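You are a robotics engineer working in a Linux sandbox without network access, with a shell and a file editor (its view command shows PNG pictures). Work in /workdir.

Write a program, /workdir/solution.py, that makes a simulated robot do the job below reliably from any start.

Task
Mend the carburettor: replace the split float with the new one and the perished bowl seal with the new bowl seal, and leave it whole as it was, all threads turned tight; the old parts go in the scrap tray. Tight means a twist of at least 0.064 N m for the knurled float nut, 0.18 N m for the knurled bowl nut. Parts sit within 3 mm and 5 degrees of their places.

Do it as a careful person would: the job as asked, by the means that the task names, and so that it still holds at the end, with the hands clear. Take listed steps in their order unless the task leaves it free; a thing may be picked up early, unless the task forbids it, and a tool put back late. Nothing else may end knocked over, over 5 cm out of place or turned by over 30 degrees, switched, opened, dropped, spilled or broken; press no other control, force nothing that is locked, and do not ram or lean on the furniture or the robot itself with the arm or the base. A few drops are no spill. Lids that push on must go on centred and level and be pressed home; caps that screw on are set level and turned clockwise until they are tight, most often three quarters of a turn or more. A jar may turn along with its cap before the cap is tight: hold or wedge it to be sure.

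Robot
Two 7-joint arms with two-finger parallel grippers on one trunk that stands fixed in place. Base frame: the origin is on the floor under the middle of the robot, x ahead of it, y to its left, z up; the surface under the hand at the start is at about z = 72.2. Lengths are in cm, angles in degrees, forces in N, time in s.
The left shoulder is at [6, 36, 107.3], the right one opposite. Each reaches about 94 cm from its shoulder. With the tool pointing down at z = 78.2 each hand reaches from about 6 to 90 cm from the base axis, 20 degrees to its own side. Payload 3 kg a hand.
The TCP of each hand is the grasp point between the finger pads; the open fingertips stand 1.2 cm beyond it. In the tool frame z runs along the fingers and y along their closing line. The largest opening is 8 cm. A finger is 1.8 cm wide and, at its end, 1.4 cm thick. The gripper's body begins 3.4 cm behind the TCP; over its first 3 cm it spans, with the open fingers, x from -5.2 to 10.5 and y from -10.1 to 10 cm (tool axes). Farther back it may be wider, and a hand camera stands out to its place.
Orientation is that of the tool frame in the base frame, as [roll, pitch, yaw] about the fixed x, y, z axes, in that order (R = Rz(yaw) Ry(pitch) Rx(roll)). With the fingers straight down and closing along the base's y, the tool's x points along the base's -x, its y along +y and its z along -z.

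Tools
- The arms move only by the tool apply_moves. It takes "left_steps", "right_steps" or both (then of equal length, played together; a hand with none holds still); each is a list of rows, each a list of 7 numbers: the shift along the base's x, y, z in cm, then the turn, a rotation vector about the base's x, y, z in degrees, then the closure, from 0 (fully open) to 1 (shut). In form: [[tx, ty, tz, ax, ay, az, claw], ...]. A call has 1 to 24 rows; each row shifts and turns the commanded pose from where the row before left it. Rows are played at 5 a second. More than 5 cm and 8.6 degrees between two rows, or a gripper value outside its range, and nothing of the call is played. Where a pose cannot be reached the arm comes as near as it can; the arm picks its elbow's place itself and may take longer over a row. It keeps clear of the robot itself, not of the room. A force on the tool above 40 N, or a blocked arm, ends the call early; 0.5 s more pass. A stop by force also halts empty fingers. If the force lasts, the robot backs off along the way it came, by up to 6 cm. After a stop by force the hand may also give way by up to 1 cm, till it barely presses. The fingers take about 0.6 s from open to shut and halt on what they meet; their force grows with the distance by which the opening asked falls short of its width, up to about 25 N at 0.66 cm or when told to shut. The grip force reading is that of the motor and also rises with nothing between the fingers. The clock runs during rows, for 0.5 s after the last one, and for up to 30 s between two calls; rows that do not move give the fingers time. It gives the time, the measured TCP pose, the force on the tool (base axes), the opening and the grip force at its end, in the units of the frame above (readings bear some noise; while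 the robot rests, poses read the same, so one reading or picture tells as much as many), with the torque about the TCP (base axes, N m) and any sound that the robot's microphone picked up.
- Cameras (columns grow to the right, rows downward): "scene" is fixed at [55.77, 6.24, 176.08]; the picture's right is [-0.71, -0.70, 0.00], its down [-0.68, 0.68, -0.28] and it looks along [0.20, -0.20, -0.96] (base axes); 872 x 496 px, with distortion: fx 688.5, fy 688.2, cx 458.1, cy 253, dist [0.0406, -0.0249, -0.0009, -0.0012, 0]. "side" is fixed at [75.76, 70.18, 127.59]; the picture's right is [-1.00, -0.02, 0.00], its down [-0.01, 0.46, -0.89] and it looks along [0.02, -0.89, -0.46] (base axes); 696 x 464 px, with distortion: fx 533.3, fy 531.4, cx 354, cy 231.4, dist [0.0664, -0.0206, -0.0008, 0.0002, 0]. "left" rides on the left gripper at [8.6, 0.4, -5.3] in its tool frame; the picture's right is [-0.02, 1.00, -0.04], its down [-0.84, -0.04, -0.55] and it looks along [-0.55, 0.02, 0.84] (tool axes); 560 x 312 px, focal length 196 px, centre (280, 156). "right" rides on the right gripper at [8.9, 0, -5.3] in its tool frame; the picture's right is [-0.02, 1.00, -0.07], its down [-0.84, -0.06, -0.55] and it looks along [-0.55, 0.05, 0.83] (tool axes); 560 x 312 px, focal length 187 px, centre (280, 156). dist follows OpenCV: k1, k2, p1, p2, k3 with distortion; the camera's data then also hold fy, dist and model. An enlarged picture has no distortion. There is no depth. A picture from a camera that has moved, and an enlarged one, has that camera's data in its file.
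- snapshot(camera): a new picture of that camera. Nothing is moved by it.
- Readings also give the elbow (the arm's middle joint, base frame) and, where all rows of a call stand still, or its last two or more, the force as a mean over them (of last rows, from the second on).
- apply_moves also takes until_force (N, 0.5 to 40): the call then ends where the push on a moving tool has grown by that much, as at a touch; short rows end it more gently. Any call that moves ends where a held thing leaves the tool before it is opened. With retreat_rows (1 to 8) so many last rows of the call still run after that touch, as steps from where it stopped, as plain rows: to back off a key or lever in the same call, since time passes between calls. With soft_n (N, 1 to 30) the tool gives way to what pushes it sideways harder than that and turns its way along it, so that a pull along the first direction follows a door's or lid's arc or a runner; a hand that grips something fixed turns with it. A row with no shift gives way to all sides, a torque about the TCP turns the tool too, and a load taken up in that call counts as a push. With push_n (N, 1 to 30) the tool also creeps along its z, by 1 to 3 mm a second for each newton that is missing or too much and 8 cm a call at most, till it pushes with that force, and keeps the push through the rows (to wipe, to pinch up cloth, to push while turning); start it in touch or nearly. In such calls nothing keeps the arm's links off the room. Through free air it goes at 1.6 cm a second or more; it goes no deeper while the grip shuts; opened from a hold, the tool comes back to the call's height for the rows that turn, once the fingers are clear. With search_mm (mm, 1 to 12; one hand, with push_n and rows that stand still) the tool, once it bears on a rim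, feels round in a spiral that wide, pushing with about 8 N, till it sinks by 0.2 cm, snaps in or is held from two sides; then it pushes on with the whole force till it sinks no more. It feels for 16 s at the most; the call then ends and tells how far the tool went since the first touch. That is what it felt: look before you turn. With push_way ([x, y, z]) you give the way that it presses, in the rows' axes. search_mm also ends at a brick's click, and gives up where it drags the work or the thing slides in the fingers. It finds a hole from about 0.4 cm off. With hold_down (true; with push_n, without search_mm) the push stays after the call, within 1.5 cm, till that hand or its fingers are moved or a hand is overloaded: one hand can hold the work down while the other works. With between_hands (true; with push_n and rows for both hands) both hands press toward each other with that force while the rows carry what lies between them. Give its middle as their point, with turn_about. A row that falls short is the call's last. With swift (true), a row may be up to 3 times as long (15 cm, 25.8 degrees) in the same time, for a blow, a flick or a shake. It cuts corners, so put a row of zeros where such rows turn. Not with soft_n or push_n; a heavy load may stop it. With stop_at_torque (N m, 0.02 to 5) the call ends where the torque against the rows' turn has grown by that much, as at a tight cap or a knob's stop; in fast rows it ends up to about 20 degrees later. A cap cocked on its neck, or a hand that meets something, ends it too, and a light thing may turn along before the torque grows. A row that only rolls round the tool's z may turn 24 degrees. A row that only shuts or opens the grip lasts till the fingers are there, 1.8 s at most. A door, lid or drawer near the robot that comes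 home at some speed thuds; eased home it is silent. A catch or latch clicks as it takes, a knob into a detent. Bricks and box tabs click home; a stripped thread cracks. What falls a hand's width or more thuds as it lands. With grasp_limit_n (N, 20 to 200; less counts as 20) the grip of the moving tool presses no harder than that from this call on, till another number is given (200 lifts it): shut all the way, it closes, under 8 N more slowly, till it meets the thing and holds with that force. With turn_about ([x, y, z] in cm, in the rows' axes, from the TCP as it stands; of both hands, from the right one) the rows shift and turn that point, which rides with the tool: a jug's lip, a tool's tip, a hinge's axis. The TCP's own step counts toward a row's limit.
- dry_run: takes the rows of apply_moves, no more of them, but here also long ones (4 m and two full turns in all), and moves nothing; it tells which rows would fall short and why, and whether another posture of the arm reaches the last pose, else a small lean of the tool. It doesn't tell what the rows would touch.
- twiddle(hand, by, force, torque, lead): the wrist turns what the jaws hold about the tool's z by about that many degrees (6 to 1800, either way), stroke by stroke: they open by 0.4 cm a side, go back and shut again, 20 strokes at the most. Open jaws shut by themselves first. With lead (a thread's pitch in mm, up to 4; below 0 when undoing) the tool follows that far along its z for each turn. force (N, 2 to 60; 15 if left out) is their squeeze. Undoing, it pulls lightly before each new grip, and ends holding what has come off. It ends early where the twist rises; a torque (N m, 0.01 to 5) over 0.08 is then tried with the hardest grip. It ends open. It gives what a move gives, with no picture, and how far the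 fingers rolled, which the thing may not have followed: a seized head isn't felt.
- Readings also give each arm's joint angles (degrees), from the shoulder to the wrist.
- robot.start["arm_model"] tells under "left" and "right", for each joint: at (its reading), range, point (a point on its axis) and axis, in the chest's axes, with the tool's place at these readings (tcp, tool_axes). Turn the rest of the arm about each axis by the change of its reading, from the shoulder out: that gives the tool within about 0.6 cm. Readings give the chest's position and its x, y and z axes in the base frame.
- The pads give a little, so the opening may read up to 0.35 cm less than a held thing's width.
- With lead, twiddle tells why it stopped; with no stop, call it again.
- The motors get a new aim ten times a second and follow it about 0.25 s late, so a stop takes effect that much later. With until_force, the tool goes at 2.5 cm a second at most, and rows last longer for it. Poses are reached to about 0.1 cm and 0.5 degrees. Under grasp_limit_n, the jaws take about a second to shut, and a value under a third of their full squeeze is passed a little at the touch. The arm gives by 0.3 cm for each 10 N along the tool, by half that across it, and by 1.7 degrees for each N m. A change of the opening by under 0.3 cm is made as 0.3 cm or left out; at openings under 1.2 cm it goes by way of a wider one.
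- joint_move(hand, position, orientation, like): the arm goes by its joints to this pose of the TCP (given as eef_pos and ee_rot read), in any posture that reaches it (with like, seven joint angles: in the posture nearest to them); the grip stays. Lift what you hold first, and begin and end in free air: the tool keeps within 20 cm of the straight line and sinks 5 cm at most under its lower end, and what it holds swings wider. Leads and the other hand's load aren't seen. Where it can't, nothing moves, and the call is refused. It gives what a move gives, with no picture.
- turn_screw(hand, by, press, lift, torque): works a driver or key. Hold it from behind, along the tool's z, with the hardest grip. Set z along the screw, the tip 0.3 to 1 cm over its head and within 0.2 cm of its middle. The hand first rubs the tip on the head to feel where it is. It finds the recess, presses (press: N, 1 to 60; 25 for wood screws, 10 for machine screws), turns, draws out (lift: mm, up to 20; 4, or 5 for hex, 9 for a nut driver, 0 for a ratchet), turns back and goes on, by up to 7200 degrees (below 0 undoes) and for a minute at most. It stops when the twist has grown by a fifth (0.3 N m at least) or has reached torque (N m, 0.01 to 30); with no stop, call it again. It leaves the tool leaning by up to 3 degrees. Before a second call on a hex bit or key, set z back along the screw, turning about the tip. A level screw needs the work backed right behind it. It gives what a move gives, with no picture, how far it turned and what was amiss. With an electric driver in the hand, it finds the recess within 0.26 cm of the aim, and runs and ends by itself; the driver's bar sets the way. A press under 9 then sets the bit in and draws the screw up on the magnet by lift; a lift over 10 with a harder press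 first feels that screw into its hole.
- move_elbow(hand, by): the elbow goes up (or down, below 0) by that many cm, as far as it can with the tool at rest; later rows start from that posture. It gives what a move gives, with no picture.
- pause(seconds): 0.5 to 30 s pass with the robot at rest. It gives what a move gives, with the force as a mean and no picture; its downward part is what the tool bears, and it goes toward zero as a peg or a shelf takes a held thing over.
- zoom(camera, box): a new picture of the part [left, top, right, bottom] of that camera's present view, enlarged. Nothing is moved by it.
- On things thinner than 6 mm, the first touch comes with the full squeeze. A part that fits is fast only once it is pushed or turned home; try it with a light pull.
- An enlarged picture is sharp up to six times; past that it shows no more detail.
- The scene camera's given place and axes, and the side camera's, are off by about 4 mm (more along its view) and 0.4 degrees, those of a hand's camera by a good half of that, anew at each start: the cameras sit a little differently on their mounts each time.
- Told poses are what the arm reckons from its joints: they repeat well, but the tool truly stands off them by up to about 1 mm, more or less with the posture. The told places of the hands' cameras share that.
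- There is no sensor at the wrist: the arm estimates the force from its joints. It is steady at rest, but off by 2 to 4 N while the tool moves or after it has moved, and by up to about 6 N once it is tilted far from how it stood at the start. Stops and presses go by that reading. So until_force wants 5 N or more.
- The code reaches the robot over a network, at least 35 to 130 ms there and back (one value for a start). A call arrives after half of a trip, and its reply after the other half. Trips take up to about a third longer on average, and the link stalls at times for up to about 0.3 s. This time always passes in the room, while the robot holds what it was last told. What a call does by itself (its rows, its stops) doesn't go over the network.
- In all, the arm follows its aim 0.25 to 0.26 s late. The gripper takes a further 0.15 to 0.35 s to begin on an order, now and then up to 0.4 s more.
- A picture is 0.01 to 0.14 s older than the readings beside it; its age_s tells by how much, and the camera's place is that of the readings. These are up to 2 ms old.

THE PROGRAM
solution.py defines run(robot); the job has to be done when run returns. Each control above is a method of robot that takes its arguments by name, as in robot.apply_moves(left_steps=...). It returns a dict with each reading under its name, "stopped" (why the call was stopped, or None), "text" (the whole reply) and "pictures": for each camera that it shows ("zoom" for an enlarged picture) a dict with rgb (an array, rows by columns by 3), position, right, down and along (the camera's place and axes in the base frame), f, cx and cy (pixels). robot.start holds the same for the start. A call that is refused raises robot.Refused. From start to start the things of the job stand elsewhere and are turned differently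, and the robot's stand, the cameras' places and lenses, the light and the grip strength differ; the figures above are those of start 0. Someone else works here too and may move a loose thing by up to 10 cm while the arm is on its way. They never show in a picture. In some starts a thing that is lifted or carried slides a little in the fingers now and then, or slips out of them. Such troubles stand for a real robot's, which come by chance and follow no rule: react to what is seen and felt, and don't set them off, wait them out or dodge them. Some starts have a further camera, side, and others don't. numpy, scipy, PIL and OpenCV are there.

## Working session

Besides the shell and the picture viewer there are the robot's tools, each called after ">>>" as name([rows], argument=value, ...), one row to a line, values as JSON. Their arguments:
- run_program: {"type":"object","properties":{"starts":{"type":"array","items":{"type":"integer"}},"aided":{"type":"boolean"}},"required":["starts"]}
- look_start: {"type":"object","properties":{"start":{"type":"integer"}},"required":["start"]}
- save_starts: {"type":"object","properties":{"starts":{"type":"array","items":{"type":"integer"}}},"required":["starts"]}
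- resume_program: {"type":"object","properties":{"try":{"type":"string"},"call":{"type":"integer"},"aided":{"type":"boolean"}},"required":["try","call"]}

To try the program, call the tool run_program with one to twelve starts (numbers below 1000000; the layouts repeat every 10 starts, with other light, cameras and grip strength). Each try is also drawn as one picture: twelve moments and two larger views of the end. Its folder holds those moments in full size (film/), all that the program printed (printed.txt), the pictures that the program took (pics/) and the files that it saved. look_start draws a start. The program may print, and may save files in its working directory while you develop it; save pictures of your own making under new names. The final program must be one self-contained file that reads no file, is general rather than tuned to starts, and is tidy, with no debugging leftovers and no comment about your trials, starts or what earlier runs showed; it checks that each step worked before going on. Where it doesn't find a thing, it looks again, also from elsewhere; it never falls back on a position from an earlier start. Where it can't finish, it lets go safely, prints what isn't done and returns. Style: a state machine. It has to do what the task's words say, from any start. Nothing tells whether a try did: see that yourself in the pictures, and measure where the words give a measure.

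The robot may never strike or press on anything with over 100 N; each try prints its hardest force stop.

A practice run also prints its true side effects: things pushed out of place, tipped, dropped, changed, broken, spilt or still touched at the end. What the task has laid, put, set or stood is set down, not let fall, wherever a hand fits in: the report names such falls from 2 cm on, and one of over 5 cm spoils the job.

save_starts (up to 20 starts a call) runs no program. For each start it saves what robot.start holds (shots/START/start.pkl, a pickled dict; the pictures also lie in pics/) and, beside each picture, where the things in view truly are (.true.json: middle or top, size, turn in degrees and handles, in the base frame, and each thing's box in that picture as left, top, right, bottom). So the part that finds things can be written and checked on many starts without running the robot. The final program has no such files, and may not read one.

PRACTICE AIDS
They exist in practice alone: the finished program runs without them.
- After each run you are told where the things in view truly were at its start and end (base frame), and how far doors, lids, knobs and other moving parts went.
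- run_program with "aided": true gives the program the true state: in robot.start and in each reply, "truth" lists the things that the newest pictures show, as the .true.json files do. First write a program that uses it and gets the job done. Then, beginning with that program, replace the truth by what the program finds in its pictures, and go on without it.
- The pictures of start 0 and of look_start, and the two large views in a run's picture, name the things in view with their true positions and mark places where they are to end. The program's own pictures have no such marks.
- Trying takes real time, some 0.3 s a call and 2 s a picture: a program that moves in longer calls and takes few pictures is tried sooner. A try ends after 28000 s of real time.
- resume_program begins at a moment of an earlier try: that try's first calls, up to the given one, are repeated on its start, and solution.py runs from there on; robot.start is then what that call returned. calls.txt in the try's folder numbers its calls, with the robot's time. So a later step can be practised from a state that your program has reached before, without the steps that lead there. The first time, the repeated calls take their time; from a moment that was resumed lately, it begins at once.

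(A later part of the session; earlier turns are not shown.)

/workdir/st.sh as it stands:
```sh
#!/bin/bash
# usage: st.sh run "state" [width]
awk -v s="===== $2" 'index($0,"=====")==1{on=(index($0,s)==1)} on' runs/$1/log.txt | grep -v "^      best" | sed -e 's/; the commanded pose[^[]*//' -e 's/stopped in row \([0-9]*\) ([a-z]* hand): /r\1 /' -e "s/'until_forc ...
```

```bash
cd /workdir && ./st.sh 030_start5 "scrap the split" 250;  for st in "lay on" "press the new" "fit the new float" "fit the bowl" "fit the fibre"; do ./st.sh 030_start1 "$st" 250; done
```

```text
===== scrap the split float call 177 axis [73.94,-7.5] table 72.52 size 1.057 front 172.0 real 379
178 315.0 move<hover<set_down R n5 d[-13.6,-5.88,0.0] o0.0  p [60.31,-13.41,90.89] a [52.6,-0.1,0.1] F [-0.7,-0.5,0.2] w 4.03 g 39.8   [split float [60.3,-13.4,89.9] t0 y-69.0]
179 316.9 move<set_down<put_aside R n7 d[0.02,0.0,-13.78] o0.0  p [60.31,-13.37,77.15] a [52.5,-0.1,0.1] F [0.7,0.6,0.5] w 4.03 g 40.1   [split float [60.3,-13.4,76.1] t0 y-69.0]
180 320.7 feel<lower<set_down R n22 d[0.02,-0.02,-4.32] o0.0 {uf: 5.0} p [60.36,-13.34,74.34] a [52.5,-0.1,0.1] F [0.8,0.7,1.3] w 4.03 g 40.1 r16 TOUCH[split float [60.4,-13.3,73.3] t0 y-69.0]
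181 321.9 grip<release<put_aside R n1 d[0.0,0.0,0.0] o4.9  p [60.36,-13.34,74.34] a [52.5,-0.2,0.1] F [0.7,0.7,1.3] w 4.82 g 0.0  
182 323.8 move<rise<put_aside R n7 d[0.0,0.0,15.77] o4.9  p [60.32,-13.47,90.06] a [52.5,-0.0,0.0] F [-0.4,-0.6,0.8] w 4.82 g 0.1  
183 snapshot look<spot_part<spot_part {'camera': 'right'} 
184 zoom look_closer<examine<spot_part {'camera': 'right','box': [196,82,372,181]} 
   SPOT split float True [60.64,-13.06] err [-0.26,0.14]
185 326.3 move<park<hover R n9 d[-20.34,-28.6,14.91] o4.9  p [39.92,-41.97,104.93] a [-9.9,0.1,0.2] F [0.6,-0.2,0.8] w 4.82 g 0.0  
186 331.8 move<hover<pick L n21 d[20.56,-55.09,-14.9] o6.0  p [60.63,-13.03,90.08] a [-111.9,-0.1,0.1] F [-1.3,-0.7,-0.7] w 6.0 g 0.1  
187 snapshot look<spot_part<spot_part {'camera': 'left'} 
188 zoom look_closer<examine<spot_part {'camera': 'left','box': [176,53,361,157]} 
   SPOT split float True [60.01,-13.69] err [0.0,0.0]
189 333.9 move<pick<fetch L n7 d[-0.63,-0.64,-13.57] o6.0  p [59.94,-13.66,76.46] a [-111.9,0.1,-0.1] F [0.3,0.1,-1.6] w 6.0 g 0.1   [split float [62.7,-8.2,73.3] t0 y-69.0]
190 336.3 feel<lower<pick L n9 d[0.04,-0.02,-2.17] o6.0 {uf: 5.0} p [60.02,-13.63,74.34] a [-111.9,0.1,-0.1] F [-2.0,-0.5,-0.8] w 6.0 g 0.2  
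191 337.6 grip<hold<pick L n1 d[0.0,0.0,0.0] o0.0  p [60.02,-13.63,74.34] a [-111.9,0.1,-0.1] F [-2.2,-0.5,-0.9] w 0.0 g 25.4  
!!!!! TROUBLE scrap the split float the fingers shut to 0.0 cm instead of on the split float
===== lay on the new seal call 247 axis [74.6,-3.45] table 71.46 size 1.034 front 174.0 real 551
248 478.9 move<park<hover L n24 d[-38.43,16.09,13.89] o1.4  p [46.47,39.29,102.73] a [-19.4,-0.8,0.1] F [0.7,0.6,0.3] w 1.41 g 0.0  
249 480.3 move<park<hover L n4 d[-6.41,2.68,2.31] o1.4  p [40.06,41.95,104.98] a [10.2,0.3,0.2] F [-0.2,1.2,0.7] w 1.41 g 0.0  
250 484.1 move<hover<pick R n16 d[39.4,21.05,-16.24] o2.5  p [79.31,-20.76,88.86] a [10.0,-0.0,-0.1] F [-1.8,1.0,0.1] w 2.46 g 0.1  
251 snapshot look<spot_part<spot_part {'camera': 'right'} 
252 zoom look_closer<examine<spot_part {'camera': 'right','box': [166,72,345,172]} 
   SPOT new bowl seal True [79.31,-23.75] err [-0.13,0.17]
253 486.5 move<pick<fetch R n8 d[-0.46,-0.43,-14.54] o2.5  p [78.87,-21.21,74.35] a [9.5,0.1,-0.1] F [-1.1,-0.4,0.6] w 2.46 g 0.1  
254 488.9 feel<lower<pick R n9 d[0.01,-0.03,-2.23] o2.5 {uf: 5.0} p [78.9,-21.15,72.68] a [9.5,0.1,-0.0] F [-1.6,0.0,-0.5] w 2.46 g 0.1 r9 TOUCH
255 490.1 grip<hold<pick R n1 d[0.0,0.0,0.0] o0.0  p [78.91,-21.14,72.68] a [9.5,0.1,-0.0] F [-1.6,0.0,-0.5] w 0.45 g 38.0   [new bowl seal [79.3,-23.5,71.6] t0 y-61.0]
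256 492.1 move<rise<pick R n7 d[0.0,0.0,16.3] o0.0  p [78.82,-21.23,88.89] a [9.5,-0.0,-0.0] F [-0.7,-1.1,-1.0] w 0.45 g 38.1   [new bowl seal [79.2,-23.6,87.9] t0 y-61.0]
257 495.8 move<hover<lay_seal R n15 d[-6.64,16.61,0.05] o0.0  p [72.2,-4.52,88.94] a [115.2,0.1,-13.1] F [-2.1,-0.4,0.5] w 0.45 g 37.7   [new bowl seal [74.5,-3.4,88.5] t13 y45.0]
258 496.6 move<lay_seal R n1 d[0.01,-0.03,-2.86] o0.0  p [72.34,-4.5,86.13] a [115.2,0.1,-13.1] F [-1.2,1.2,0.3] w 0.45 g 38.1   [new bowl seal [74.7,-3.4,85.7] t13 y45.0]
259 497.4 move<lay_seal R n1 d[-0.12,-0.08,-0.03] o0.0  p [72.19,-4.65,86.1] a [115.2,0.1,-13.1] F [-1.2,1.2,0.0] w 0.45 g 38.1   [new bowl seal [74.5,-3.5,85.6] t13 y45.0]
260 500.6 feel<lower<lay_seal R n13 d[0.02,0.04,-5.0] o0.0 {uf: 5.0} p [72.12,-4.64,81.15] a [115.5,0.1,-13.1] F [-1.5,-0.4,1.3] w 0.45 g 37.9   [new bowl seal [74.4,-3.5,80.7] t13 y46.0]
261 501.4 move<lay_seal R n1 d[0.05,0.03,0.03] o0.0  p [72.15,-4.6,81.16] a [115.5,0.1,-13.1] F [-1.3,-0.4,0.4] w 0.45 g 37.9   [new bowl seal [74.5,-3.4,80.7] t13 y46.0]
262 502.2 move<lay_seal R n1 d[0.07,0.02,-0.01] o0.0  p [72.3,-4.56,81.14] a [115.5,0.1,-13.1] F [-1.6,-0.7,0.5] w 0.45 g 38.1   [new bowl seal [74.6,-3.4,80.7] t13 y46.0]
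263 503.0 move<lay_seal R n1 d[-0.08,-0.02,0.01] o0.0  p [72.18,-4.63,81.15] a [115.5,0.1,-13.1] F [-0.5,-0.4,1.0] w 0.45 g 38.1   [new bowl seal [74.5,-3.5,80.7] t13 y46.0]
264 503.8 move<lay_seal R n1 d[0.04,0.05,0.0] o0.0  p [72.19,-4.51,81.16] a [115.5,0.1,-13.1] F [-0.7,-0.3,0.8] w 0.45 g 37.9   [new bowl seal [74.5,-3.4,80.7] t13 y46.0]
265 506.9 feel<lower<lay_seal R n9 d[0.03,-0.07,-1.26] o0.0 {uf: 5.0} p [72.23,-4.59,79.97] a [115.5,0.1,-13.1] F [-2.0,0.0,2.9] w 0.45 g 37.9   [new bowl seal [74.5,-3.4,79.5] t13 y46.0]
266 508.4 grip<release<lay_seal R n1 d[0.0,0.0,0.0] o1.0  p [72.2,-4.61,79.95] a [115.5,-0.0,-13.1] F [-3.1,-0.2,2.6] w 0.87 g 0.2   [new bowl seal [74.6,-3.4,78.5] t5 y45.0]
267 510.8 move<lay_seal R n9 d[0.01,0.02,5.01] o1.0  p [72.16,-4.6,84.84] a [115.5,0.1,-13.1] F [-0.7,0.4,-0.1] w 0.9 g 0.1  
268 511.8 move<rise<lay_seal R n2 d[-0.03,-0.01,3.86] o1.0  p [72.2,-4.61,88.72] a [115.5,-0.0,-13.1] F [-1.6,0.8,-0.3] w 0.9 g 0.1  
===== press the new seal home call 268 axis [74.6,-3.45] table 71.46 size 1.034 front 174.0 real 594
269 514.0 move<hover<press_seal R n8 d[2.37,1.24,0.02] o4.8  p [74.57,-3.5,88.71] a [123.8,-34.8,-0.1] F [-1.9,2.4,0.2] w 4.8 g 0.0  
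270 snapshot look<look_closer<press_seal {'camera': 'right'} 
271 zoom look_closer<press_seal<<module> {'camera': 'right','box': [199,161,342,241]} 
272 514.9 move<press_seal R n1 d[-0.01,0.07,-2.11] o4.8  p [74.6,-3.34,86.66] a [123.7,-34.9,-0.3] F [-1.0,1.2,1.7] w 4.8 g 0.0  
273 518.3 feel<lower<press_seal R n14 d[-0.03,-0.01,-5.52] o4.8 {uf: 5.0} p [74.54,-3.36,81.15] a [123.8,-34.8,-0.2] F [-0.6,1.4,1.1] w 4.8 g 0.1  
274 519.1 move<press_seal R n1 d[0.0,-0.0,0.01] o4.8  p [74.54,-3.36,81.19] a [123.8,-34.8,-0.2] F [-0.6,1.4,1.1] w 4.8 g 0.1  
275 524.5 feel<press_seal R n24 d[0.0,-0.0,-2.8] o4.8 {uf: 29} p [74.57,-3.3,79.72] a [123.8,-35.0,-0.2] F [-9.3,-3.0,27.5] w 4.8 g 0.1   [new bowl seal [74.6,-3.4,78.0] t0 y46.0]
276 525.7 feel<press_seal R n3 d[0.0,-0.0,-0.35] o4.8 {uf: 29} p [74.58,-3.3,79.71] a [123.8,-35.1,-0.2] F [-12.2,-5.1,34.7] w 4.8 g 0.4  
277 527.3 move<rise<press_seal R n5 d[0.03,0.07,10.74] o4.8  p [74.56,-3.31,88.6] a [123.9,-34.9,0.0] F [-0.4,1.8,0.0] w 4.8 g 0.0  
278 snapshot look<look_closer<press_seal {'camera': 'right'} 
279 zoom look_closer<press_seal<<module> {'camera': 'right','box': [200,161,343,240]} 
===== fit the new float call 279 axis [74.6,-3.45] table 71.46 size 1.034 front 174.0 real 610
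280 532.9 move<hover<pick R n24 d[-3.03,-19.27,0.06] o5.9  p [71.47,-22.53,88.68] a [-36.5,-7.8,0.2] F [-2.0,1.0,0.4] w 5.91 g 0.1  
281 534.9 move<hover<pick R n7 d[-0.89,-5.62,0.02] o5.9  p [70.6,-28.09,88.71] a [-83.3,-0.2,0.3] F [-1.2,0.7,-0.5] w 5.91 g 0.0  
282 snapshot look<spot_part<spot_part {'camera': 'right'} 
283 zoom look_closer<examine<spot_part {'camera': 'right','box': [192,81,358,174]} 
   SPOT new float True [70.23,-28.9] err [-0.13,0.17]
284 537.1 move<pick<fetch R n7 d[-0.38,-0.77,-13.29] o5.9  p [70.28,-28.92,75.47] a [-83.1,0.2,-0.1] F [-2.6,0.2,1.3] w 5.91 g 0.0  
285 539.7 feel<lower<pick R n10 d[-0.02,0.01,-2.3] o5.9 {uf: 5.0} p [70.21,-28.89,73.05] a [-83.1,0.2,-0.2] F [-1.0,0.7,1.0] w 5.91 g 0.2  
286 541.2 grip<pick<fetch R n1 d[0.0,0.0,0.0] o0.0  p [70.23,-28.88,73.07] a [-83.1,0.2,-0.1] F [-1.2,0.6,0.9] w 3.96 g 38.2  
287 542.2 grip<pick<fetch R n1 d[0.0,0.0,0.0] o5.9  p [70.23,-28.88,73.07] a [-83.1,0.2,-0.1] F [-1.1,0.6,0.8] w 5.85 g 0.1  
288 545.2 move<pick<fetch R n12 d[0.0,-0.02,0.37] o5.9  p [70.27,-28.87,73.39] a [7.0,-0.2,-0.4] F [-1.4,1.3,0.1] w 5.85 g 0.0  
289 546.0 move<pick<fetch R n1 d[-0.04,-0.03,0.06] o5.9  p [70.14,-28.87,73.52] a [6.9,-0.0,0.1] F [-1.3,0.3,-0.6] w 5.85 g 0.0  
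290 546.8 move<pick<fetch R n1 d[0.09,-0.03,-0.07] o5.9  p [70.27,-28.93,73.43] a [6.9,0.1,0.1] F [-1.2,0.7,-0.4] w 5.85 g 0.0  
291 547.7 feel<lower<pick R n2 d[-0.02,0.02,-0.29] o5.9 {uf: 5.0} p [70.26,-28.94,73.16] a [6.9,0.1,0.1] F [-1.2,0.4,-0.1] w 5.85 g 0.0  
292 549.6 grip<hold<pick R n1 d[0.0,0.0,0.0] o0.0  p [70.26,-28.94,73.16] a [6.9,0.1,0.1] F [-1.2,0.3,-0.1] w 3.96 g 38.1   [new float [70.2,-28.9,72.2] t0 y-82.0]
293 551.6 move<rise<pick R n7 d[0.01,-0.01,16.29] o0.0  p [70.24,-28.88,89.42] a [6.9,-0.0,0.1] F [-1.8,1.6,-0.3] w 3.96 g 37.1   [new float [70.2,-28.9,88.5] t0 y-82.0]
294 554.0 move<hover<bring_over_stud R n9 d[4.35,25.46,0.01] o0.0  p [74.54,-3.45,89.41] a [25.3,0.3,0.1] F [-2.9,0.1,-0.6] w 3.96 g 38.1   [new float [74.5,-3.5,88.5] t0 y-63.0]
295 554.8 move<bring_over_stud<slip_on R n1 d[0.03,0.0,-2.53] o0.0  p [74.64,-3.38,87.07] a [25.3,0.5,0.2] F [-2.5,0.8,0.3] w 3.96 g 38.5   [new float [74.6,-3.4,86.1] t0 y-63.0]
296 556.4 feel<lower<bring_over_stud R n5 d[-0.02,-0.03,-1.28] o0.0 {uf: 5.0} p [74.59,-3.46,85.58] a [25.3,0.3,0.2] F [-2.0,0.2,0.6] w 3.96 g 37.9   [new float [74.6,-3.5,84.6] t0 y-63.0]
297 557.1 move<bring_over_stud<slip_on R n1 d[0.01,0.01,0.06] o0.0  p [74.62,-3.45,85.69] a [25.3,-0.1,-0.2] F [-1.4,0.0,0.2] w 3.96 g 37.7   [new float [74.6,-3.5,84.8] t0 y-63.0]
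298 562.5 feel<lower<slip_on R n24 d[-0.01,0.0,-3.56] o0.0 {uf: 5.0} p [74.58,-3.52,82.11] a [25.3,-0.1,-0.1] F [-0.9,0.5,1.4] w 3.96 g 37.9   [new float [74.5,-3.5,81.2] t0 y-63.0]
299 565.9 feel<lower<slip_on R n16 d[-0.0,0.0,-2.37] o0.0 {uf: 5.0} p [74.63,-3.46,80.57] a [25.3,-0.1,-0.1] F [-1.9,0.2,1.9] w 3.96 g 37.6 r14 TOUCH[new float [74.6,-3.5,79.6] t0 y-63.0]
300 567.0 grip<release<slip_on R n1 d[0.0,0.0,0.0] o4.8  p [74.63,-3.45,80.56] a [25.3,-0.1,-0.1] F [-2.0,0.3,1.6] w 4.74 g 0.0  
301 568.4 move<rise<slip_on R n4 d[0.0,0.0,8.2] o4.8  p [74.61,-3.51,88.75] a [25.2,-0.1,-0.1] F [-1.7,1.4,-0.1] w 4.74 g 0.1  
===== fit the bowl call 359 axis [74.6,-3.45] table 71.46 size 1.034 front 174.0 real 805
360 725.2 move<hover<pick R n23 d[-7.86,-39.96,0.02] o7.2  p [66.77,-43.46,88.76] a [-97.0,0.2,-0.0] F [-1.1,1.9,-0.9] w 7.14 g 0.0  
361 snapshot look<spot_part<spot_part {'camera': 'right'} 
362 zoom look_closer<examine<spot_part {'camera': 'right','box': [173,77,376,191]} 
   SPOT float bowl True [66.67,-43.51] err [-0.13,0.17]
363 727.3 move<pick<fetch R n6 d[-0.08,-0.06,-10.85] o7.2  p [66.68,-43.56,77.94] a [-97.0,0.1,0.0] F [-1.1,-1.5,1.1] w 7.14 g 0.1  
364 730.5 feel<lower<pick R n13 d[-0.01,0.02,-3.11] o7.2 {uf: 5.0} p [66.77,-43.59,74.81] a [-97.0,0.1,0.0] F [-1.9,0.0,0.4] w 7.14 g 0.1  
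365 732.1 grip<pick<fetch R n1 d[0.0,0.0,0.0] o0.0  p [66.71,-43.58,74.81] a [-97.0,0.1,0.0] F [-1.9,-0.3,0.3] w 5.16 g 38.3   [float bowl [66.7,-43.4,73.5] t0 y-128.0]
366 733.3 grip<pick<fetch R n1 d[0.0,0.0,0.0] o7.2  p [66.71,-43.58,74.81] a [-97.0,0.1,0.0] F [-2.0,-0.3,0.3] w 7.17 g 0.0  
367 736.3 move<pick<fetch R n12 d[0.01,0.06,0.3] o7.2  p [66.74,-43.59,75.13] a [-7.0,-0.1,-0.1] F [-1.2,0.7,0.0] w 7.17 g 0.0  
368 737.1 move<pick<fetch R n1 d[-0.02,0.07,-0.02] o7.2  p [66.74,-43.49,75.14] a [-7.0,-0.1,-0.2] F [-1.2,0.3,-0.1] w 7.17 g 0.1  
369 738.3 feel<lower<pick R n3 d[-0.01,-0.01,-0.31] o7.2 {uf: 5.0} p [66.74,-43.51,74.84] a [-7.0,-0.1,-0.2] F [-1.2,-0.2,0.5] w 7.17 g 0.2  
370 740.0 grip<hold<pick R n1 d[0.0,0.0,0.0] o0.0  p [66.73,-43.51,74.83] a [-7.0,-0.1,-0.1] F [-1.2,-0.2,0.5] w 5.16 g 38.3   [float bowl [66.7,-43.5,73.5] t0 y-128.0]
371 742.0 move<rise<pick R n7 d[0.0,0.0,16.28] o0.0  p [66.71,-43.5,91.17] a [-7.0,-0.1,-0.2] F [-1.7,0.5,-0.6] w 5.16 g 37.7   [float bowl [66.7,-43.5,89.8] t0 y-128.0]
372 745.4 move<hover<bring_over_stud R n14 d[7.88,40.06,-0.03] o0.0  p [74.52,-3.48,91.12] a [25.5,0.3,0.1] F [-2.2,-1.0,-0.1] w 5.16 g 37.8   [float bowl [74.5,-3.5,89.7] t0 y-95.0]
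373 746.2 move<bring_over_stud<slip_on R n1 d[0.04,0.02,-2.55] o0.0  p [74.64,-3.39,88.76] a [25.5,0.2,0.2] F [-1.4,0.7,0.6] w 5.16 g 38.5   [float bowl [74.6,-3.4,87.4] t0 y-95.0]
374 750.0 feel<lower<bring_over_stud R n16 d[0.0,0.0,-4.73] o0.0 {uf: 5.0} p [74.57,-3.41,83.77] a [25.5,-0.0,0.2] F [-0.4,-0.3,0.4] w 5.16 g 37.3   [float bowl [74.5,-3.4,82.4] t0 y-95.0]
375 750.8 move<bring_over_stud<slip_on R n1 d[0.02,-0.02,0.03] o0.0  p [74.57,-3.41,83.79] a [25.5,-0.0,0.2] F [-0.3,-0.3,0.4] w 5.16 g 38.1  
376 751.7 move<bring_over_stud<slip_on R n1 d[0.03,-0.04,0.04] o0.0  p [74.64,-3.5,83.83] a [24.9,0.2,-0.1] F [-1.0,0.8,0.6] w 5.16 g 38.6   [float bowl [74.6,-3.5,82.5] t0 y-96.0]
377 752.5 move<bring_over_stud<slip_on R n1 d[-0.04,0.05,0.0] o0.0  p [74.56,-3.42,83.89] a [25.5,-0.0,0.2] F [-0.9,-0.4,0.2] w 5.16 g 37.7   [float bowl [74.5,-3.4,82.5] t0 y-95.0]
378 753.2 move<bring_over_stud<slip_on R n1 d[0.04,-0.03,-0.06] o0.0  p [74.66,-3.48,83.85] a [25.4,-0.5,-0.1] F [-0.6,0.0,0.2] w 5.16 g 38.4   [float bowl [74.6,-3.5,82.5] t0 y-95.0]
379 757.4 feel<lower<slip_on R n21 d[-0.06,0.03,-3.07] o0.0 {uf: 5.0} p [74.64,-3.51,81.66] a [25.5,-0.4,-0.1] F [-2.1,0.2,0.8] w 5.16 g 37.8 r17 TOUCH[float bowl [74.6,-3.5,80.3] t0 y-95.0]
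380 759.4 feel<slip_on R n14 d[-0.04,0.06,-1.58] o0.0 {uf: 12} p [74.63,-3.52,81.65] a [25.5,-0.2,-0.1] F [-2.4,0.0,1.3] w 5.16 g 38.1 r7 TOUCH
381 760.9 grip<release<slip_on R n1 d[0.0,0.0,0.0] o6.1  p [74.63,-3.52,81.65] a [25.5,-0.2,-0.1] F [-1.9,0.4,0.8] w 6.06 g 0.1  
382 762.2 move<rise<slip_on R n3 d[0.0,0.0,7.11] o6.1  p [74.61,-3.45,88.69] a [25.5,-0.2,0.0] F [-1.6,1.2,-0.1] w 6.06 g 0.0  
===== fit the fibre washer call 382 axis [74.6,-3.45] table 71.46 size 1.034 front 174.0 real 849
383 765.8 move<hover<pick R n15 d[3.95,-30.92,0.04] o3.6  p [78.52,-34.33,88.76] a [-88.9,-0.2,-0.5] F [-1.9,0.7,1.3] w 3.57 g 0.1  
384 snapshot look<spot_part<spot_part {'camera': 'right'} 
385 zoom look_closer<examine<spot_part {'camera': 'right','box': [212,88,341,160]} 
   SPOT fibre washer True [78.57,-34.54] err [-0.13,0.17]
386 768.3 move<pick<fetch R n8 d[0.03,-0.18,-14.47] o3.6  p [78.56,-34.54,74.31] a [-88.7,0.3,0.2] F [-1.6,0.4,0.2] w 3.57 g 0.0  
387 770.5 feel<lower<pick R n9 d[0.0,0.0,-2.22] o3.6 {uf: 5.0} p [78.54,-34.57,72.68] a [-88.7,0.3,0.2] F [-0.8,0.1,0.6] w 3.57 g 0.0 r8 TOUCH
388 771.7 grip<pick<fetch R n1 d[0.0,0.0,0.0] o0.0  p [78.55,-34.57,72.68] a [-88.7,0.3,0.2] F [-0.9,0.0,0.6] w 1.56 g 37.7   [fibre washer [78.5,-34.5,71.6] t0 y-117.0]
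389 772.7 grip<pick<fetch R n1 d[0.0,0.0,0.0] o3.6  p [78.55,-34.57,72.68] a [-88.7,0.3,0.2] F [-0.8,0.1,0.5] w 3.57 g 0.1  
390 775.8 move<pick<fetch R n12 d[0.0,0.03,0.3] o3.6  p [78.52,-34.52,72.91] a [1.3,-0.3,-0.2] F [-1.3,0.5,0.6] w 3.57 g 0.0  
391 776.6 move<pick<fetch R n1 d[0.03,-0.02,0.07] o3.6  p [78.61,-34.57,73.03] a [1.4,-0.1,0.3] F [-1.8,0.1,-0.3] w 3.57 g 0.1  
392 777.4 move<pick<fetch R n1 d[-0.06,0.03,-0.05] o3.6  p [78.53,-34.48,72.94] a [1.4,0.4,0.1] F [-1.3,0.1,-0.1] w 3.57 g 0.0  
393 778.1 move<pick<fetch R n1 d[0.02,-0.06,0.04] o3.6  p [78.47,-34.59,72.96] a [0.9,-0.3,-0.2] F [-2.0,-0.2,-0.3] w 3.57 g 0.0  
394 779.6 feel<lower<pick R n6 d[0.08,0.05,-0.88] o3.6 {uf: 5.0} p [78.55,-34.57,72.7] a [1.0,-0.3,-0.1] F [-1.6,-0.5,0.3] w 3.57 g 0.1 r4 TOUCH
395 780.8 grip<hold<pick R n1 d[0.0,0.0,0.0] o0.0  p [78.55,-34.56,72.69] a [0.9,-0.3,-0.2] F [-1.7,-0.4,0.3] w 1.56 g 38.2   [fibre washer [78.6,-34.5,71.6] t0 y-117.0]
396 782.9 move<rise<pick R n7 d[0.0,0.0,16.29] o0.0  p [78.53,-34.54,89.02] a [1.0,-0.3,-0.1] F [-2.2,0.4,0.8] w 1.56 g 37.9   [fibre washer [78.5,-34.5,88.0] t0 y-116.0]
397 785.7 move<hover<bring_over_stud R n11 d[-3.94,31.1,-0.02] o0.0  p [74.59,-3.46,89.01] a [25.6,0.3,0.1] F [-2.4,0.0,-0.6] w 1.56 g 38.2   [fibre washer [74.6,-3.5,88.0] t1 y-92.0]
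398 786.5 move<bring_over_stud<slip_on R n1 d[0.01,0.01,-2.56] o0.0  p [74.55,-3.43,86.47] a [25.6,0.3,0.2] F [-0.6,0.9,1.0] w 1.56 g 37.4   [fibre washer [74.6,-3.4,85.4] t1 y-92.0]
399 788.1 feel<lower<bring_over_stud R n5 d[0.03,-0.01,-1.22] o0.0 {uf: 5.0} p [74.65,-3.39,85.24] a [25.6,0.3,0.2] F [-0.5,1.1,0.7] w 1.56 g 37.8   [fibre washer [74.7,-3.4,84.2] t1 y-92.0]
400 788.9 move<bring_over_stud<slip_on R n1 d[-0.02,-0.03,-0.0] o0.0  p [74.66,-3.39,85.24] a [25.3,-0.1,-0.2] F [-0.8,0.7,0.0] w 1.56 g 38.1   [fibre washer [74.7,-3.4,84.2] t0 y-92.0]
401 789.7 move<bring_over_stud<slip_on R n1 d[-0.06,-0.06,-0.01] o0.0  p [74.61,-3.5,85.24] a [25.1,-0.1,-0.2] F [-1.3,0.4,0.3] w 1.56 g 38.4   [fibre washer [74.6,-3.5,84.2] t0 y-92.0]
402 790.5 move<bring_over_stud<slip_on R n1 d[-0.01,0.05,-0.01] o0.0  p [74.51,-3.48,85.24] a [25.6,-0.1,-0.2] F [-1.3,0.9,0.0] w 1.56 g 37.6   [fibre washer [74.5,-3.5,84.2] t0 y-92.0]
403 791.2 move<bring_over_stud<slip_on R n1 d[0.09,0.03,-0.01] o0.0  p [74.67,-3.43,85.21] a [25.6,0.3,0.2] F [-1.6,0.6,-0.1] w 1.56 g 37.7   [fibre washer [74.7,-3.4,84.2] t1 y-92.0]
404 793.0 feel<lower<slip_on R n17 d[-0.07,-0.02,-2.53] o0.0 {uf: 5.0} p [74.67,-3.45,84.75] a [25.6,0.3,0.2] F [-1.4,0.7,0.8] w 1.56 g 38.2 r6 TOUCH[fibre washer [74.7,-3.4,83.7] t0 y-91.0]
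405 794.3 feel<lower<slip_on R n14 d[-0.07,0.0,-2.07] o0.0 {uf: 5.0} p [74.67,-3.45,84.74] a [25.6,0.3,0.2] F [-1.5,0.9,1.1] w 1.56 g 38.0 r4 TOUCH
!!!!! TROUBLE fit the fibre washer the fibre washer does not go onto its seat
```

```bash
cd /workdir && grep -l -i "perished\|old seal\|oldseal" e*.py; for f in e8 e9 e10 e11 e12; do echo "#### $f"; cat $f.py | cut -c1-200; done; ls runs
```

```text
e10.py
e11.py
e12.py
e5.py
e6.py
e7.py
e8.py
e9.py
#### e8
def run(robot):
    r = robot.snapshot(camera='side'); P = r['pictures']; T = truth(r)
    c = np.array([71.2, -14.62, 0]); tz = 72.2
    a = Arm(robot, 'right')
    Y, TL = 190, -33
    R = down(Y, TL); off = -R.apply([0.2, 0, 0.7])
    grip(a, 0)
    for dz in (4, 2, 2):
        a.play([[0,0,dz/8,0,0,0,a.claw]]*8); a.show()
        hz(robot, a, a.pos+[0.5,0,-0.5], 3.5); tshow(robot, 'perished', cam='right')
        if a.last['stopped']: break
    a.go([70, 0, 88], Y, TL, check=False); a.show(); tshow(robot, 'perished', cam='right')
    a.go([70, 0, 74], Y, TL, check=False); tshow(robot, 'perished', cam='right'); hz(robot, a, a.pos+[0.5,0,-0.5], 3.5)
    grip(a, 7); tshow(robot, 'perished', cam='right')
    a.go([70, 0, 90], Y, TL)
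    s = np.array([72.4, -37.3, 0])
    a.go(s+[0,0,90], 180); a.go(s+[0,0,75]);
    for w in (4.6, 4.0, 3.0, 0):
        a.go(s+[0,0,73.52], step=1);
        grip(a, w)
        a.go(s+[0,0,75.5], step=1, check=False, settle=5); a.show(); hz(robot, a, a.pos+[0,0,-1.5], 3.5); tshow(robot, 'new bowl', cam='right')
        a.go(s+[0,0,73.6], step=1); grip(a, 6.5)
        s[:2] = tshow(robot, 'new bowl', cam='right')['new bowl seal']['centre'][:2]
    a.go(s+[0,0,75.5]); a.go(s+[0,-2.45,75.5], w=2); a.go(s+[0,-2.45,73.52]); grip(a, 0)
    a.go(s+[0,-2.45,78], check=False, settle=10); a.show(); hz(robot, a, a.pos+[0,2,-1.5], 3.5); tshow(robot, 'new bowl', cam='right')
#### e9
def run(robot):
    a = Arm(robot, 'right')
    c = np.array([71.2, -14.66, 0]); Y, TL = 190, -33
    R = down(Y, TL); off = -R.apply([-0.45, 0, 1.0]); off[2] = 0
    a.go(c+off+[0,0,78.4+1.45], Y, TL)
    grip(a, 0); tshow(robot, 'perished', cam='right')
    u = np.array([np.cos(np.radians(10)), np.sin(np.radians(10)), 0])
    for s in (0, 0.8, 1.2, 1.4, 1.55, 1.7, 1.85):
        a.go(c+off+[0,0,79.42+1.45]+u*s, Y, TL, check=False, step=0.3); a.show()
        hz(robot, a, a.pos+[0.5,0,-0.5], 3.5); tshow(robot, 'perished', cam='right')
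        if a.last['stopped']: return
    for k in range(3):
        a.play([[0,0,0.2,0,0,0,a.claw]]*2); a.show()
        hz(robot, a, a.pos+[0.5,0,-0.5], 3.5); tshow(robot, 'perished', cam='right')
#### e10
def run(robot):
    r = robot.snapshot(camera='side'); P = r['pictures']
    P.update(robot.snapshot(camera='scene')['pictures'])
    a = Arm(robot, 'right')
    c = np.array([71.2, -14.66, 0]); Y, TL = 165, -33
    R = down(Y, TL); off = -R.apply([0.2, 0, 0.6])
    grip(a, 6.5)
    a.go(c+off+[0,0,78.6], Y, TL)
    grip(a, 0); tshow(robot, 'perished', cam='right')
    u = np.array([np.cos(np.radians(-15)), np.sin(np.radians(-15)), 0])
    for z, d in ((80.7, 0), (80.7, 1.0), (80.0, 1.1), (79.9, 1.6), (79.6, 1.65)):
        a.go(c+off+[0,0,z]+u*d, Y, TL, step=0.3, until_force=10); a.show(); tshow(robot, 'perished', cam='right')
    zoom_at(robot, 'side', P['side'], c+[1,0,79.5], 3.5)
    grip(a, 6.5); tshow(robot, 'perished', cam='right')
    a.go(c+off+[0,0,83], Y, TL); 
    hz(robot, a, c+[1,0,79], 3.5); tshow(robot, 'perished', cam='right')
    a.go(c+off+[0,0,87], Y, TL); 
    a.go(c+[0,0,86], 75, 0); 
    hz(robot, a, c+[1,0,79], 3.5);
    zoom_at(robot, 'side', P['side'], c+[1,0,79.5], 3.5)
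    a.go(c+[0,0,81.5], 75, 0); 
    hz(robot, a, c+[1,0,79], 3.5);
    a.go(c+[0,0,86], 75, 0); 
#### e11
def run(robot):
    r = robot.snapshot(camera='side'); P = r['pictures']
    a = Arm(robot, 'right')
    c = np.array([71.15, -14.70, 0]); Y, TL = 165+50, -33
    R = down(Y, TL); off = -R.apply([0.55, 0, -0.6])
    grip(a, 6.0)
    a.go(a.pos+[0,0,2.5], 190, TL)
    a.go(c+off+[0,0,82], Y, TL)
    a.go(c+off+[0,0,78.6], Y, TL, step=0.3, until_force=6); a.show()
    hz(robot, a, c+[0,0,79], 4.5)
    grip(a, 0); tshow(robot, 'perished', cam='right')
    hz(robot, a, c+[0,0,79], 4.5)
    a.go(c+off+[0,0,82], Y, TL, step=0.4); a.show(); tshow(robot, 'perished', cam='right')
    hz(robot, a, a.pos, 4.5)
    a.play([[0,0,4,0,0,0,1]]*2+[[0,0,0,0,0,0,1]]*3); a.show(); tshow(robot, 'perished', cam='right')
    hz(robot, a, a.pos, 4.5)
    zoom_at(robot, 'side', P['side'], a.pos, 4.5)
#### e12
def run(robot):
    r = robot.snapshot(camera='side'); P = r['pictures']
    a = Arm(robot, 'right')
    c = np.array([71.17, -14.64, 0]); Y, TL = 165+50, -33
    a.go([70, 0, 89], Y, TL); a.go([70, 0, 75], Y, TL); a.go([70, 0, 73], Y, TL, step=0.2, until_force=5); a.show(); tshow(robot, 'perished', cam='right')
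    grip(a, 6.5); tshow(robot, 'perished', cam='right')
    a.go([70, 0, 90], Y, TL)
    s = np.array([72.4, -37.3, 0])
    a.go(s+[0,0,90], 180); a.go(s+[0,0,75]); a.go(s+[0,0,73], step=0.2, until_force=5); a.show(); a.go(s+[0,0,73.5]); a.show()
    grip(a, 0); a.go(s+[0,0,88]); tshow(robot, 'new bowl', cam='right'); a.show()
    hz(robot, a, a.pos-[0,0,1], 4.5)
    a.go(c+[0,0,88]); a.go(c+[0,0,86]); a.show();tshow(robot, 'new bowl', cam='right'); hz(robot, a, a.pos-[0,0,1], 4.5)
    a.go(c+[0,0,83], step=0.3, until_force=6); a.show();tshow(robot, 'new bowl', cam='right'); hz(robot, a, a.pos-[0,0,1], 4.5)
    a.go(c+[0,0,80.7], step=0.3, until_force=6); a.show();tshow(robot, 'new bowl', cam='right'); hz(robot, a, a.pos-[0,0,1], 4.5)
    for w in (3, 4, 6.5):
        grip(a, w); tshow(robot, 'new bowl', cam='right'); hz(robot, a, a.pos-[0,0,1], 4.5)
    a.go(c+[0,0,87]); tshow(robot, 'new bowl', cam='right'); hz(robot, a, c+[0,0,79], 3.5)
    zoom_at(robot, 'side', P['side'], c+[0,0,79], 3)
002_start0
003_start0
004_start0
005_start0
006_start0
007_start0
008_start0
009_start0
010_start0
011_start0
012_start0
013_start0
014_start0
015_start0
016_start0
017_start0
018_start0
019_start0
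020_start0
021_start0
022_start0
023_start0
024_start0
025_start0
026_start0
027_start0
028_start0
029_start1
029_start2
029_start3
029_start6
030_start0
030_start1
030_start2
030_start3
030_start4
030_start5
```

```bash
cd /workdir && for r in 008 009 010 011 012 013 014 015; do echo "## $r $(wc -l < runs/${r}_start0/printed.txt) $(grep -c 'new bowl' runs/${r}_start0/printed.txt)"; done; grep -l "new bowl" runs/00[89]_start0/printed.txt runs/01[0-2]_start0/printed.txt
```

```text
## 008 44 0
## 009 12 0
## 010 22 3
## 011 35 9
## 012 13 0
## 013 8 0
## 014 41 0
## 015 16 0
runs/010_start0/printed.txt
runs/011_start0/printed.txt
```

```bash
cd /workdir && for r in 010 011 014 015; do echo "## $r"; cut -c1-210 runs/${r}_start0/printed.txt | sed 's/, /,/g'; done
```

```text
## 010
grip t 516.6 p [70.73,-14.72,79.06] r [179.8,-32.6,9.7] q7 -93.8 F [-1.6,0.4,1.7] Tz -0.11 w 5.26 g 7.2 
 t 517.9 p [70.64,-14.7,83.08] r [179.8,-32.6,9.7] q7 -103.9 F [-0.7,-0.7,0.3] Tz -0.05 w 5.26 g 7.3 
     perished bowl seal [71.1,-14.6,82.5] [5.3,5.3,0.4] -105.0 0 [82.3,82.7]
 t 519.4 p [70.68,-14.78,85.04] r [179.7,-32.6,9.7] q7 -108.6 F [-0.2,0.3,0.1] Tz -0.11 w 5.01 g 0.9 stopped in row 4 (right hand): the held thing left the tool; the commanded pose is now the measured one
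     perished bowl seal [71.1,-14.7,84.0] [5.3,5.3,0.4] -105.0 1 [83.8,84.2]
 t 521.8 p [70.0,0.0,87.98] r [-179.8,-32.9,10.0] q7 -109.5 F [-0.9,-1.1,0.3] Tz -0.08 w 5.06 g 0.2 
     perished bowl seal [71.8,-14.3,78.9] [5.3,5.3,0.4] -84.0 32 [76.9,80.9]
 t 523.4 p [69.99,0.04,74.98] r [179.8,-33.2,10.2] q7 -93.3 F [-1.0,-1.3,1.3] Tz 0.02 w 5.06 g 0.1 
     perished bowl seal [71.8,-14.3,78.9] [5.3,5.3,0.4] -84.0 32 [76.9,80.9]
 t 526.1 p [70.01,0.03,73.69] r [-179.9,-32.8,10.0] q7 -92.7 F [0.0,-0.7,1.1] Tz 0.1 w 5.06 g 0.0 stopped in row 10 (right hand): the force on the tool changed by as much as was asked; the commanded pose 
     perished bowl seal [71.8,-14.3,78.9] [5.3,5.3,0.4] -84.0 32 [76.9,80.9]
grip t 527.3 p [70.0,0.03,73.69] r [-179.9,-32.8,10.0] q7 -92.7 F [0.0,-0.9,1.0] Tz 0.1 w 6.96 g 0.1 
     perished bowl seal [71.8,-14.3,78.9] [5.3,5.3,0.4] -84.0 32 [76.9,80.9]
 t 536.4 p [72.23,-37.29,73.68] r [-180.0,-33.2,-0.3] q7 -111.8 F [-1.0,-0.1,1.6] Tz 0.1 w 6.96 g 0.1 stopped in row 9 (right hand): the force on the tool changed by as much as was asked; the commanded po
grip t 537.5 p [72.23,-37.29,73.68] r [-180.0,-33.2,-0.3] q7 -111.8 F [-0.9,0.0,1.6] Tz 0.11 w 5.36 g 0.1 
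grip t 538.9 p [72.24,-37.29,73.68] r [-180.0,-33.2,-0.3] q7 -111.8 F [-0.9,-0.4,2.0] Tz 0.12 w 4.99 g 0.5 
 t 540.5 p [72.22,-37.35,78.05] r [179.5,-32.9,0.5] q7 -108.7 F [-2.2,0.5,-1.2] Tz -0.1 w 4.96 g 0.2 
     new bowl seal [72.4,-37.3,72.4] [5.3,5.3,0.4] -93.0 0 [72.2,72.6]
grip t 542.0 p [72.24,-37.34,78.0] r [179.9,-32.6,0.3] q7 -107.9 F [-1.1,0.0,-0.3] Tz -0.08 w 4.56 g 0.2 
     new bowl seal [72.4,-37.3,72.4] [5.3,5.3,0.4] -93.0 0 [72.2,72.6]
grip t 543.1 p [72.25,-37.34,78.01] r [179.9,-32.6,0.3] q7 -107.9 F [-1.3,0.0,-0.3] Tz -0.08 w 3.97 g 0.1 
     new bowl seal [72.4,-37.3,72.4] [5.3,5.3,0.4] -93.0 0 [72.2,72.6]
## 011
grip t 517.1 p [70.73,-14.7,79.06] Fz 1.7 Tz -0.06 w 5.22 g 24.9 
 t 519.2 p [70.71,-14.69,83.09] Fz -1.3 Tz -0.16 w 5.22 g 24.5 
     perished bowl seal [71.2,-14.6,82.6] -105.0 0
 t 522.1 p [70.73,-14.75,85.04] Fz -1.3 Tz -0.18 w 4.98 g 25.3 
     perished bowl seal [71.4,-14.7,83.9] -98.0 2
 t 523.2 p [70.7,-14.68,85.83] Fz 0.5 Tz -0.16 w 1.46 g 0.1 stopped in row 4 : the held thing left the tool
     perished bowl seal [71.8,-14.1,79.0] -82.0 29
 t 524.9 p [70.04,0.02,88.0] Fz -0.5 Tz 0.04 w 0.0 g 16.8 
     perished bowl seal [71.7,-14.2,78.9] -84.0 29
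     perished bowl seal [71.7,-14.2,78.9] -84.0 29
grip t 528.0 p [69.92,-0.01,73.93] Fz 2.1 Tz -0.12 w 6.98 g 0.0 
     perished bowl seal [71.7,-14.2,78.9] -84.0 29
grip t 536.8 p [72.33,-37.3,73.42] Fz 0.4 Tz 0.14 w 4.61 g 0.8 
 t 538.9 p [72.41,-37.34,75.53] Fz 0.1 Tz -0.13 w 4.58 g 0.2 
     new bowl seal [72.5,-37.3,72.4] -95.0 0
grip t 541.6 p [72.4,-37.26,73.6] Fz -0.5 Tz -0.14 w 6.48 g 0.2 
     new bowl seal [72.5,-37.3,72.4] -95.0 0
grip t 543.5 p [72.53,-37.33,73.51] Fz 0.2 Tz -0.2 w 4.02 g 1.1 
 t 545.5 p [72.48,-37.23,75.46] Fz -0.7 Tz -0.21 w 3.98 g 0.0 
     new bowl seal [72.5,-37.3,72.4] -98.0 0
grip t 547.6 p [72.43,-37.35,73.67] Fz 1.2 Tz 0.02 w 6.5 g 0.2 
     new bowl seal [72.5,-37.3,72.4] -98.0 0
grip t 549.6 p [72.6,-37.34,73.54] Fz 1.3 Tz 0.02 w 3.04 g 1.3 
 t 551.5 p [72.52,-37.28,75.47] Fz -1.0 Tz 0.02 w 3.04 g 1.3 
     new bowl seal [72.4,-37.3,74.3] -100.0 0
grip t 553.8 p [72.45,-37.28,73.57] Fz 0.4 Tz 0.04 w 6.54 g 0.1 
     new bowl seal [72.4,-37.3,72.4] -101.0 0
grip t 556.4 p [72.45,-37.28,73.59] Fz 2.9 Tz 0.04 w 2.3 g 24.5 
 t 558.4 p [72.38,-37.32,75.44] Fz -1.2 Tz -0.08 w 2.3 g 25.0 
     new bowl seal [72.3,-37.3,74.2] -104.0 0
grip t 561.1 p [72.35,-37.32,73.58] Fz 1.4 Tz 0.11 w 6.54 g 0.1 
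     new bowl seal [72.3,-37.3,72.4] -104.0 0
grip t 565.2 p [72.34,-39.76,73.56] Fz 1.5 Tz -0.04 w 0.45 g 25.3 
 t 568.2 p [72.34,-39.75,77.93] Fz 0.4 Tz -0.04 w 0.45 g 24.8 
     new bowl seal [72.3,-37.4,76.8] -104.0 0
## 014
grip t 516.6 p [70.72,-14.68,79.06] Fz 1.3 Tz -0.08 w 6.53 g 0.0 
grip t 519.7 p [70.64,-14.5,79.11] Fz 3.5 Tz 0.13 w 5.25 g 24.7 
     perished bowl seal [71.2,-14.6,78.6] -105.0 0
 t 521.1 p [70.66,-14.56,80.09] Fz -3.4 Tz -0.17 w 5.25 g 24.5 
     perished bowl seal [71.2,-14.7,79.5] -105.0 8
 t 523.0 p [71.83,-14.68,80.44] Fz 1.1 Tz -0.03 w 5.2 g 24.2 stops so far: 1,the hardest at 63 N | stopped in row 6 : the force on the tool passed its limit at 
     perished bowl seal [71.7,-14.6,79.4] -100.0 7
SHORT t 524.1 p [71.87,-14.64,80.43] Fz 10.4 Tz 0.02 w 5.2 g 23.7 stops so far: 1,the hardest at 63 N
time_s: 524.1
left_eef_pos: [58.5,16.7,107.78]
left_ee_rot: [-180.0,0.0,179.9]
left_ft_force: [-0.5,1.1,0.7]
left_torque: [-0.11,-0.06,-0.21]
left_width: 8.0
left_gripper_force: 0.0
left_joint angles: [13.3,1.8,7.0,115.3,-0.2,62.9,20.3]
left_elbow: [14.69,32.91,138.62]
right_eef_pos: [71.87,-14.64,80.43]
right_ee_rot: [-179.7,-33.7,-14.8]
right_ft_force: [-18.6,0.1,10.4]
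right_torque: [-0.09,-0.49,0.02]
right_width: 5.2
right_gripper_force: 23.7
right_joint angles: [12.4,42.2,4.3,102.9,-76.7,19.0,-79.5]
right_elbow: [32.61,-29.5,125.2]
right joints allow a turn about the tool's z of: [300.0,-120.0]
chest position: [-0.07,0.0,107.29]
chest axes: [[1.0,0.0,0.0007],[0.0,1.0,0.0],[-0.0007,0.0,1.0]]
stops so far: 1,the hardest at 63 N
Traceback (most recent call last):
  File "solution.py",line 105,in run
    a.go(c+off+[0,0,79.6]+u*1.7,Y,TL,step=0.3); a.show(); tshow(robot,'perished',cam='right')
    ~~~~^^^^^^^^^^^^^^^^^^^^^^^^^^^^^^^^^^^^^^^^^
  File "solution.py",line 59,in go
    s.show('SHORT'); print(s.last['text']); raise RuntimeError('short')
                                            ^^^^^^^^^^^^^^^^^^^^^^^^^^^
RuntimeError: short
## 015
grip t 516.6 p [70.72,-14.68,79.06] Fz 1.5 Tz -0.07 w 6.53 g 0.0 
grip t 519.6 p [70.64,-14.48,79.13] Fz 5.4 Tz 0.14 w 5.25 g 24.7 
     perished bowl seal [71.2,-14.6,78.6] -105.0 0
 t 521.7 p [70.74,-14.62,80.93] Fz -1.2 Tz -0.14 w 5.23 g 24.5 
     perished bowl seal [71.3,-14.7,80.4] -105.0 4
 t 523.2 p [71.72,-14.75,81.06] Fz 0.9 Tz -0.04 w 5.23 g 25.1 
     perished bowl seal [72.3,-14.9,80.5] -105.0 4
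 t 524.4 p [71.77,-14.78,80.47] Fz 0.8 Tz 0.1 w 5.23 g 24.6 
     perished bowl seal [72.3,-14.9,79.9] -105.0 4
 t 525.5 p [71.87,-14.89,80.5] Fz 1.1 Tz 0.06 w 5.23 g 25.4 stopped in row 2 : the force on the tool changed by as much as was asked
     perished bowl seal [72.4,-15.0,79.9] -105.0 4
 t 526.7 p [71.88,-14.88,80.5] Fz 3.3 Tz -0.01 w 5.23 g 25.4 stopped in row 3 : the force on the tool changed by as much as was asked
     perished bowl seal [72.4,-15.0,79.9] -105.0 4
grip t 528.4 p [71.87,-14.89,80.5] Fz 1.0 Tz 0.0 w 6.53 g 0.1 
     perished bowl seal [72.1,-14.9,78.7] -107.0 47
     perished bowl seal [72.1,-14.9,78.7] -107.0 47
```

```bash
cd /workdir && for r in 012 013 016 017; do echo "## $r"; cut -c1-170 runs/${r}_start0/printed.txt | sed 's/, /,/g'; done; ls runs/016_start0/pics runs/015_start0/pics | grep png
```

```text
## 012
grip t 517.0 p [70.73,-14.7,79.06] Fz 1.7 Tz -0.11 w 5.22 g 24.9 
 t 518.4 p [70.7,-14.72,81.08] Fz -0.5 Tz -0.22 w 5.22 g 24.5 
     perished bowl seal [71.2,-14.6,80.6] -105.0 0
 t 519.9 p [71.07,-14.66,81.08] Fz 1.0 Tz -0.15 w 5.22 g 25.1 
     perished bowl seal [71.5,-14.6,80.6] -105.0 0
 t 521.4 p [71.53,-14.58,81.04] Fz -0.3 Tz -0.19 w 5.22 g 25.3 
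     perished bowl seal [72.0,-14.5,80.5] -105.0 0
 t 522.9 p [71.88,-14.47,81.06] Fz 1.2 Tz -0.28 w 5.22 g 24.5 
     perished bowl seal [72.3,-14.4,80.6] -105.0 0
 t 526.2 p [72.33,-14.37,81.02] Fz -0.1 Tz -0.04 w 4.94 g 23.2 
     perished bowl seal [72.8,-14.3,80.2] -105.0 1
 t 527.4 p [72.24,-14.38,89.08] Fz 0.7 Tz -0.11 w 0.0 g 19.7 stopped in row 2 : the held thing left the tool
     perished bowl seal [72.3,-14.2,78.8] -93.0 37
## 013
grip t 517.8 p [70.93,-14.69,79.9] Fz 0.8 Tz -0.16 w 5.09 g 25.0 
     perished bowl seal [71.3,-14.6,78.6] -100.0 0
 t 519.2 p [70.87,-14.71,80.51] Fz -4.9 Tz -0.29 w 5.07 g 24.5 
     perished bowl seal [71.2,-14.6,79.2] -98.0 13
 t 520.7 p [71.91,-14.31,81.18] Fz 1.3 Tz -0.24 w 4.1 g 0.0 
     perished bowl seal [71.1,-14.8,79.0] -104.0 10
 t 521.2 p [72.07,-14.56,81.16] Fz 0.7 Tz -0.08 w 2.03 g 0.1 stopped in row 1 : the held thing left the tool
     perished bowl seal [71.1,-14.8,79.0] -104.0 10
## 016
grip t 516.7 p [70.72,-14.68,79.06] Fz 1.4 Tz -0.08 w 6.02 g 0.0 
 t 521.9 p [71.06,-14.78,77.98] Fz 3.0 Tz 0.02 w 6.05 g 0.4 
grip t 523.5 p [71.07,-14.58,77.98] Fz 4.0 Tz -0.38 w 5.18 g 24.5 
     perished bowl seal [71.1,-14.6,78.6] -105.0 0
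 t 526.0 p [71.05,-14.97,81.16] Fz 0.3 Tz -0.21 w 5.17 g 24.6 
     perished bowl seal [71.1,-14.9,81.7] -102.0 5
 t 527.7 p [71.02,-14.95,89.14] Fz 1.1 Tz -0.12 w 2.27 g 25.1 
     perished bowl seal [71.0,-14.9,88.6] -101.0 11
## 017
 t 533.7 p [69.98,0.1,74.45] Fz 0.9 Tz -0.08 w 2.27 g 24.8 stopped in row 5 : the force on the tool changed by as much as was asked
     perished bowl seal [70.0,0.1,73.9] -101.0 10
grip t 535.3 p [69.96,0.03,74.48] Fz 0.3 Tz -0.21 w 6.48 g 0.2 
     perished bowl seal [70.0,-0.2,72.4] -100.0 0
 t 545.0 p [72.4,-37.22,73.42] Fz 0.9 Tz -0.03 w 6.48 g 0.0 stopped in row 11 : the force on the tool changed by as much as was asked
 t 545.7 p [72.46,-37.36,73.49] Fz 0.7 Tz -0.18 w 6.48 g 0.1 
grip t 547.3 p [72.38,-37.32,73.44] Fz -0.5 Tz -0.18 w 2.34 g 24.9 
     new bowl seal [72.5,-37.4,87.0] -91.0 0
 t 548.8 p [72.36,-37.37,88.06] Fz 0.7 Tz 0.03 w 2.34 g 24.8 
 t 551.9 p [71.17,-14.63,86.1] Fz 1.6 Tz -0.13 w 2.34 g 25.0 
     new bowl seal [71.3,-14.6,85.0] -91.0 0
 t 554.1 p [71.2,-14.65,84.69] Fz 1.5 Tz -0.01 w 0.51 g 25.5 stopped in row 7 : the held thing left the tool
     new bowl seal [69.9,-14.9,78.8] -80.0 35
 t 555.3 p [71.2,-14.65,84.69] Fz 1.3 Tz -0.04 w 0.51 g 25.0 stopped in row 2 : the force on the tool changed by as much as was asked
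     new bowl seal [70.1,-14.7,78.7] -85.0 43
grip t 557.0 p [71.2,-14.65,84.69] Fz 1.4 Tz 0.01 w 3.01 g 0.1 
     new bowl seal [70.1,-14.7,78.7] -85.0 43
grip t 558.3 p [71.2,-14.65,84.69] Fz 1.5 Tz 0.01 w 4.02 g 0.1 
     new bowl seal [70.1,-14.7,78.7] -85.0 43
grip t 559.6 p [71.2,-14.65,84.69] Fz 1.5 Tz 0.0 w 6.51 g 0.1 
     new bowl seal [70.1,-14.7,78.7] -85.0 43
     new bowl seal [70.1,-14.7,78.7] -85.0 43
116_side.png
117_scene.png
122_right.png
124_right.png
126_right.png
128_right.png
130_right.png
132_right.png
133_zoom.png
135_right.png
137_right.png
138_zoom.png
139_right.png
142_right.png
143_zoom.png
144_zoom.png
146_right.png
147_zoom.png
116_side.png
122_right.png
123_zoom.png
125_right.png
126_right.png
127_zoom.png
129_right.png
130_right.png
131_zoom.png
133_right.png
134_right.png
135_zoom.png
136_zoom.png
```

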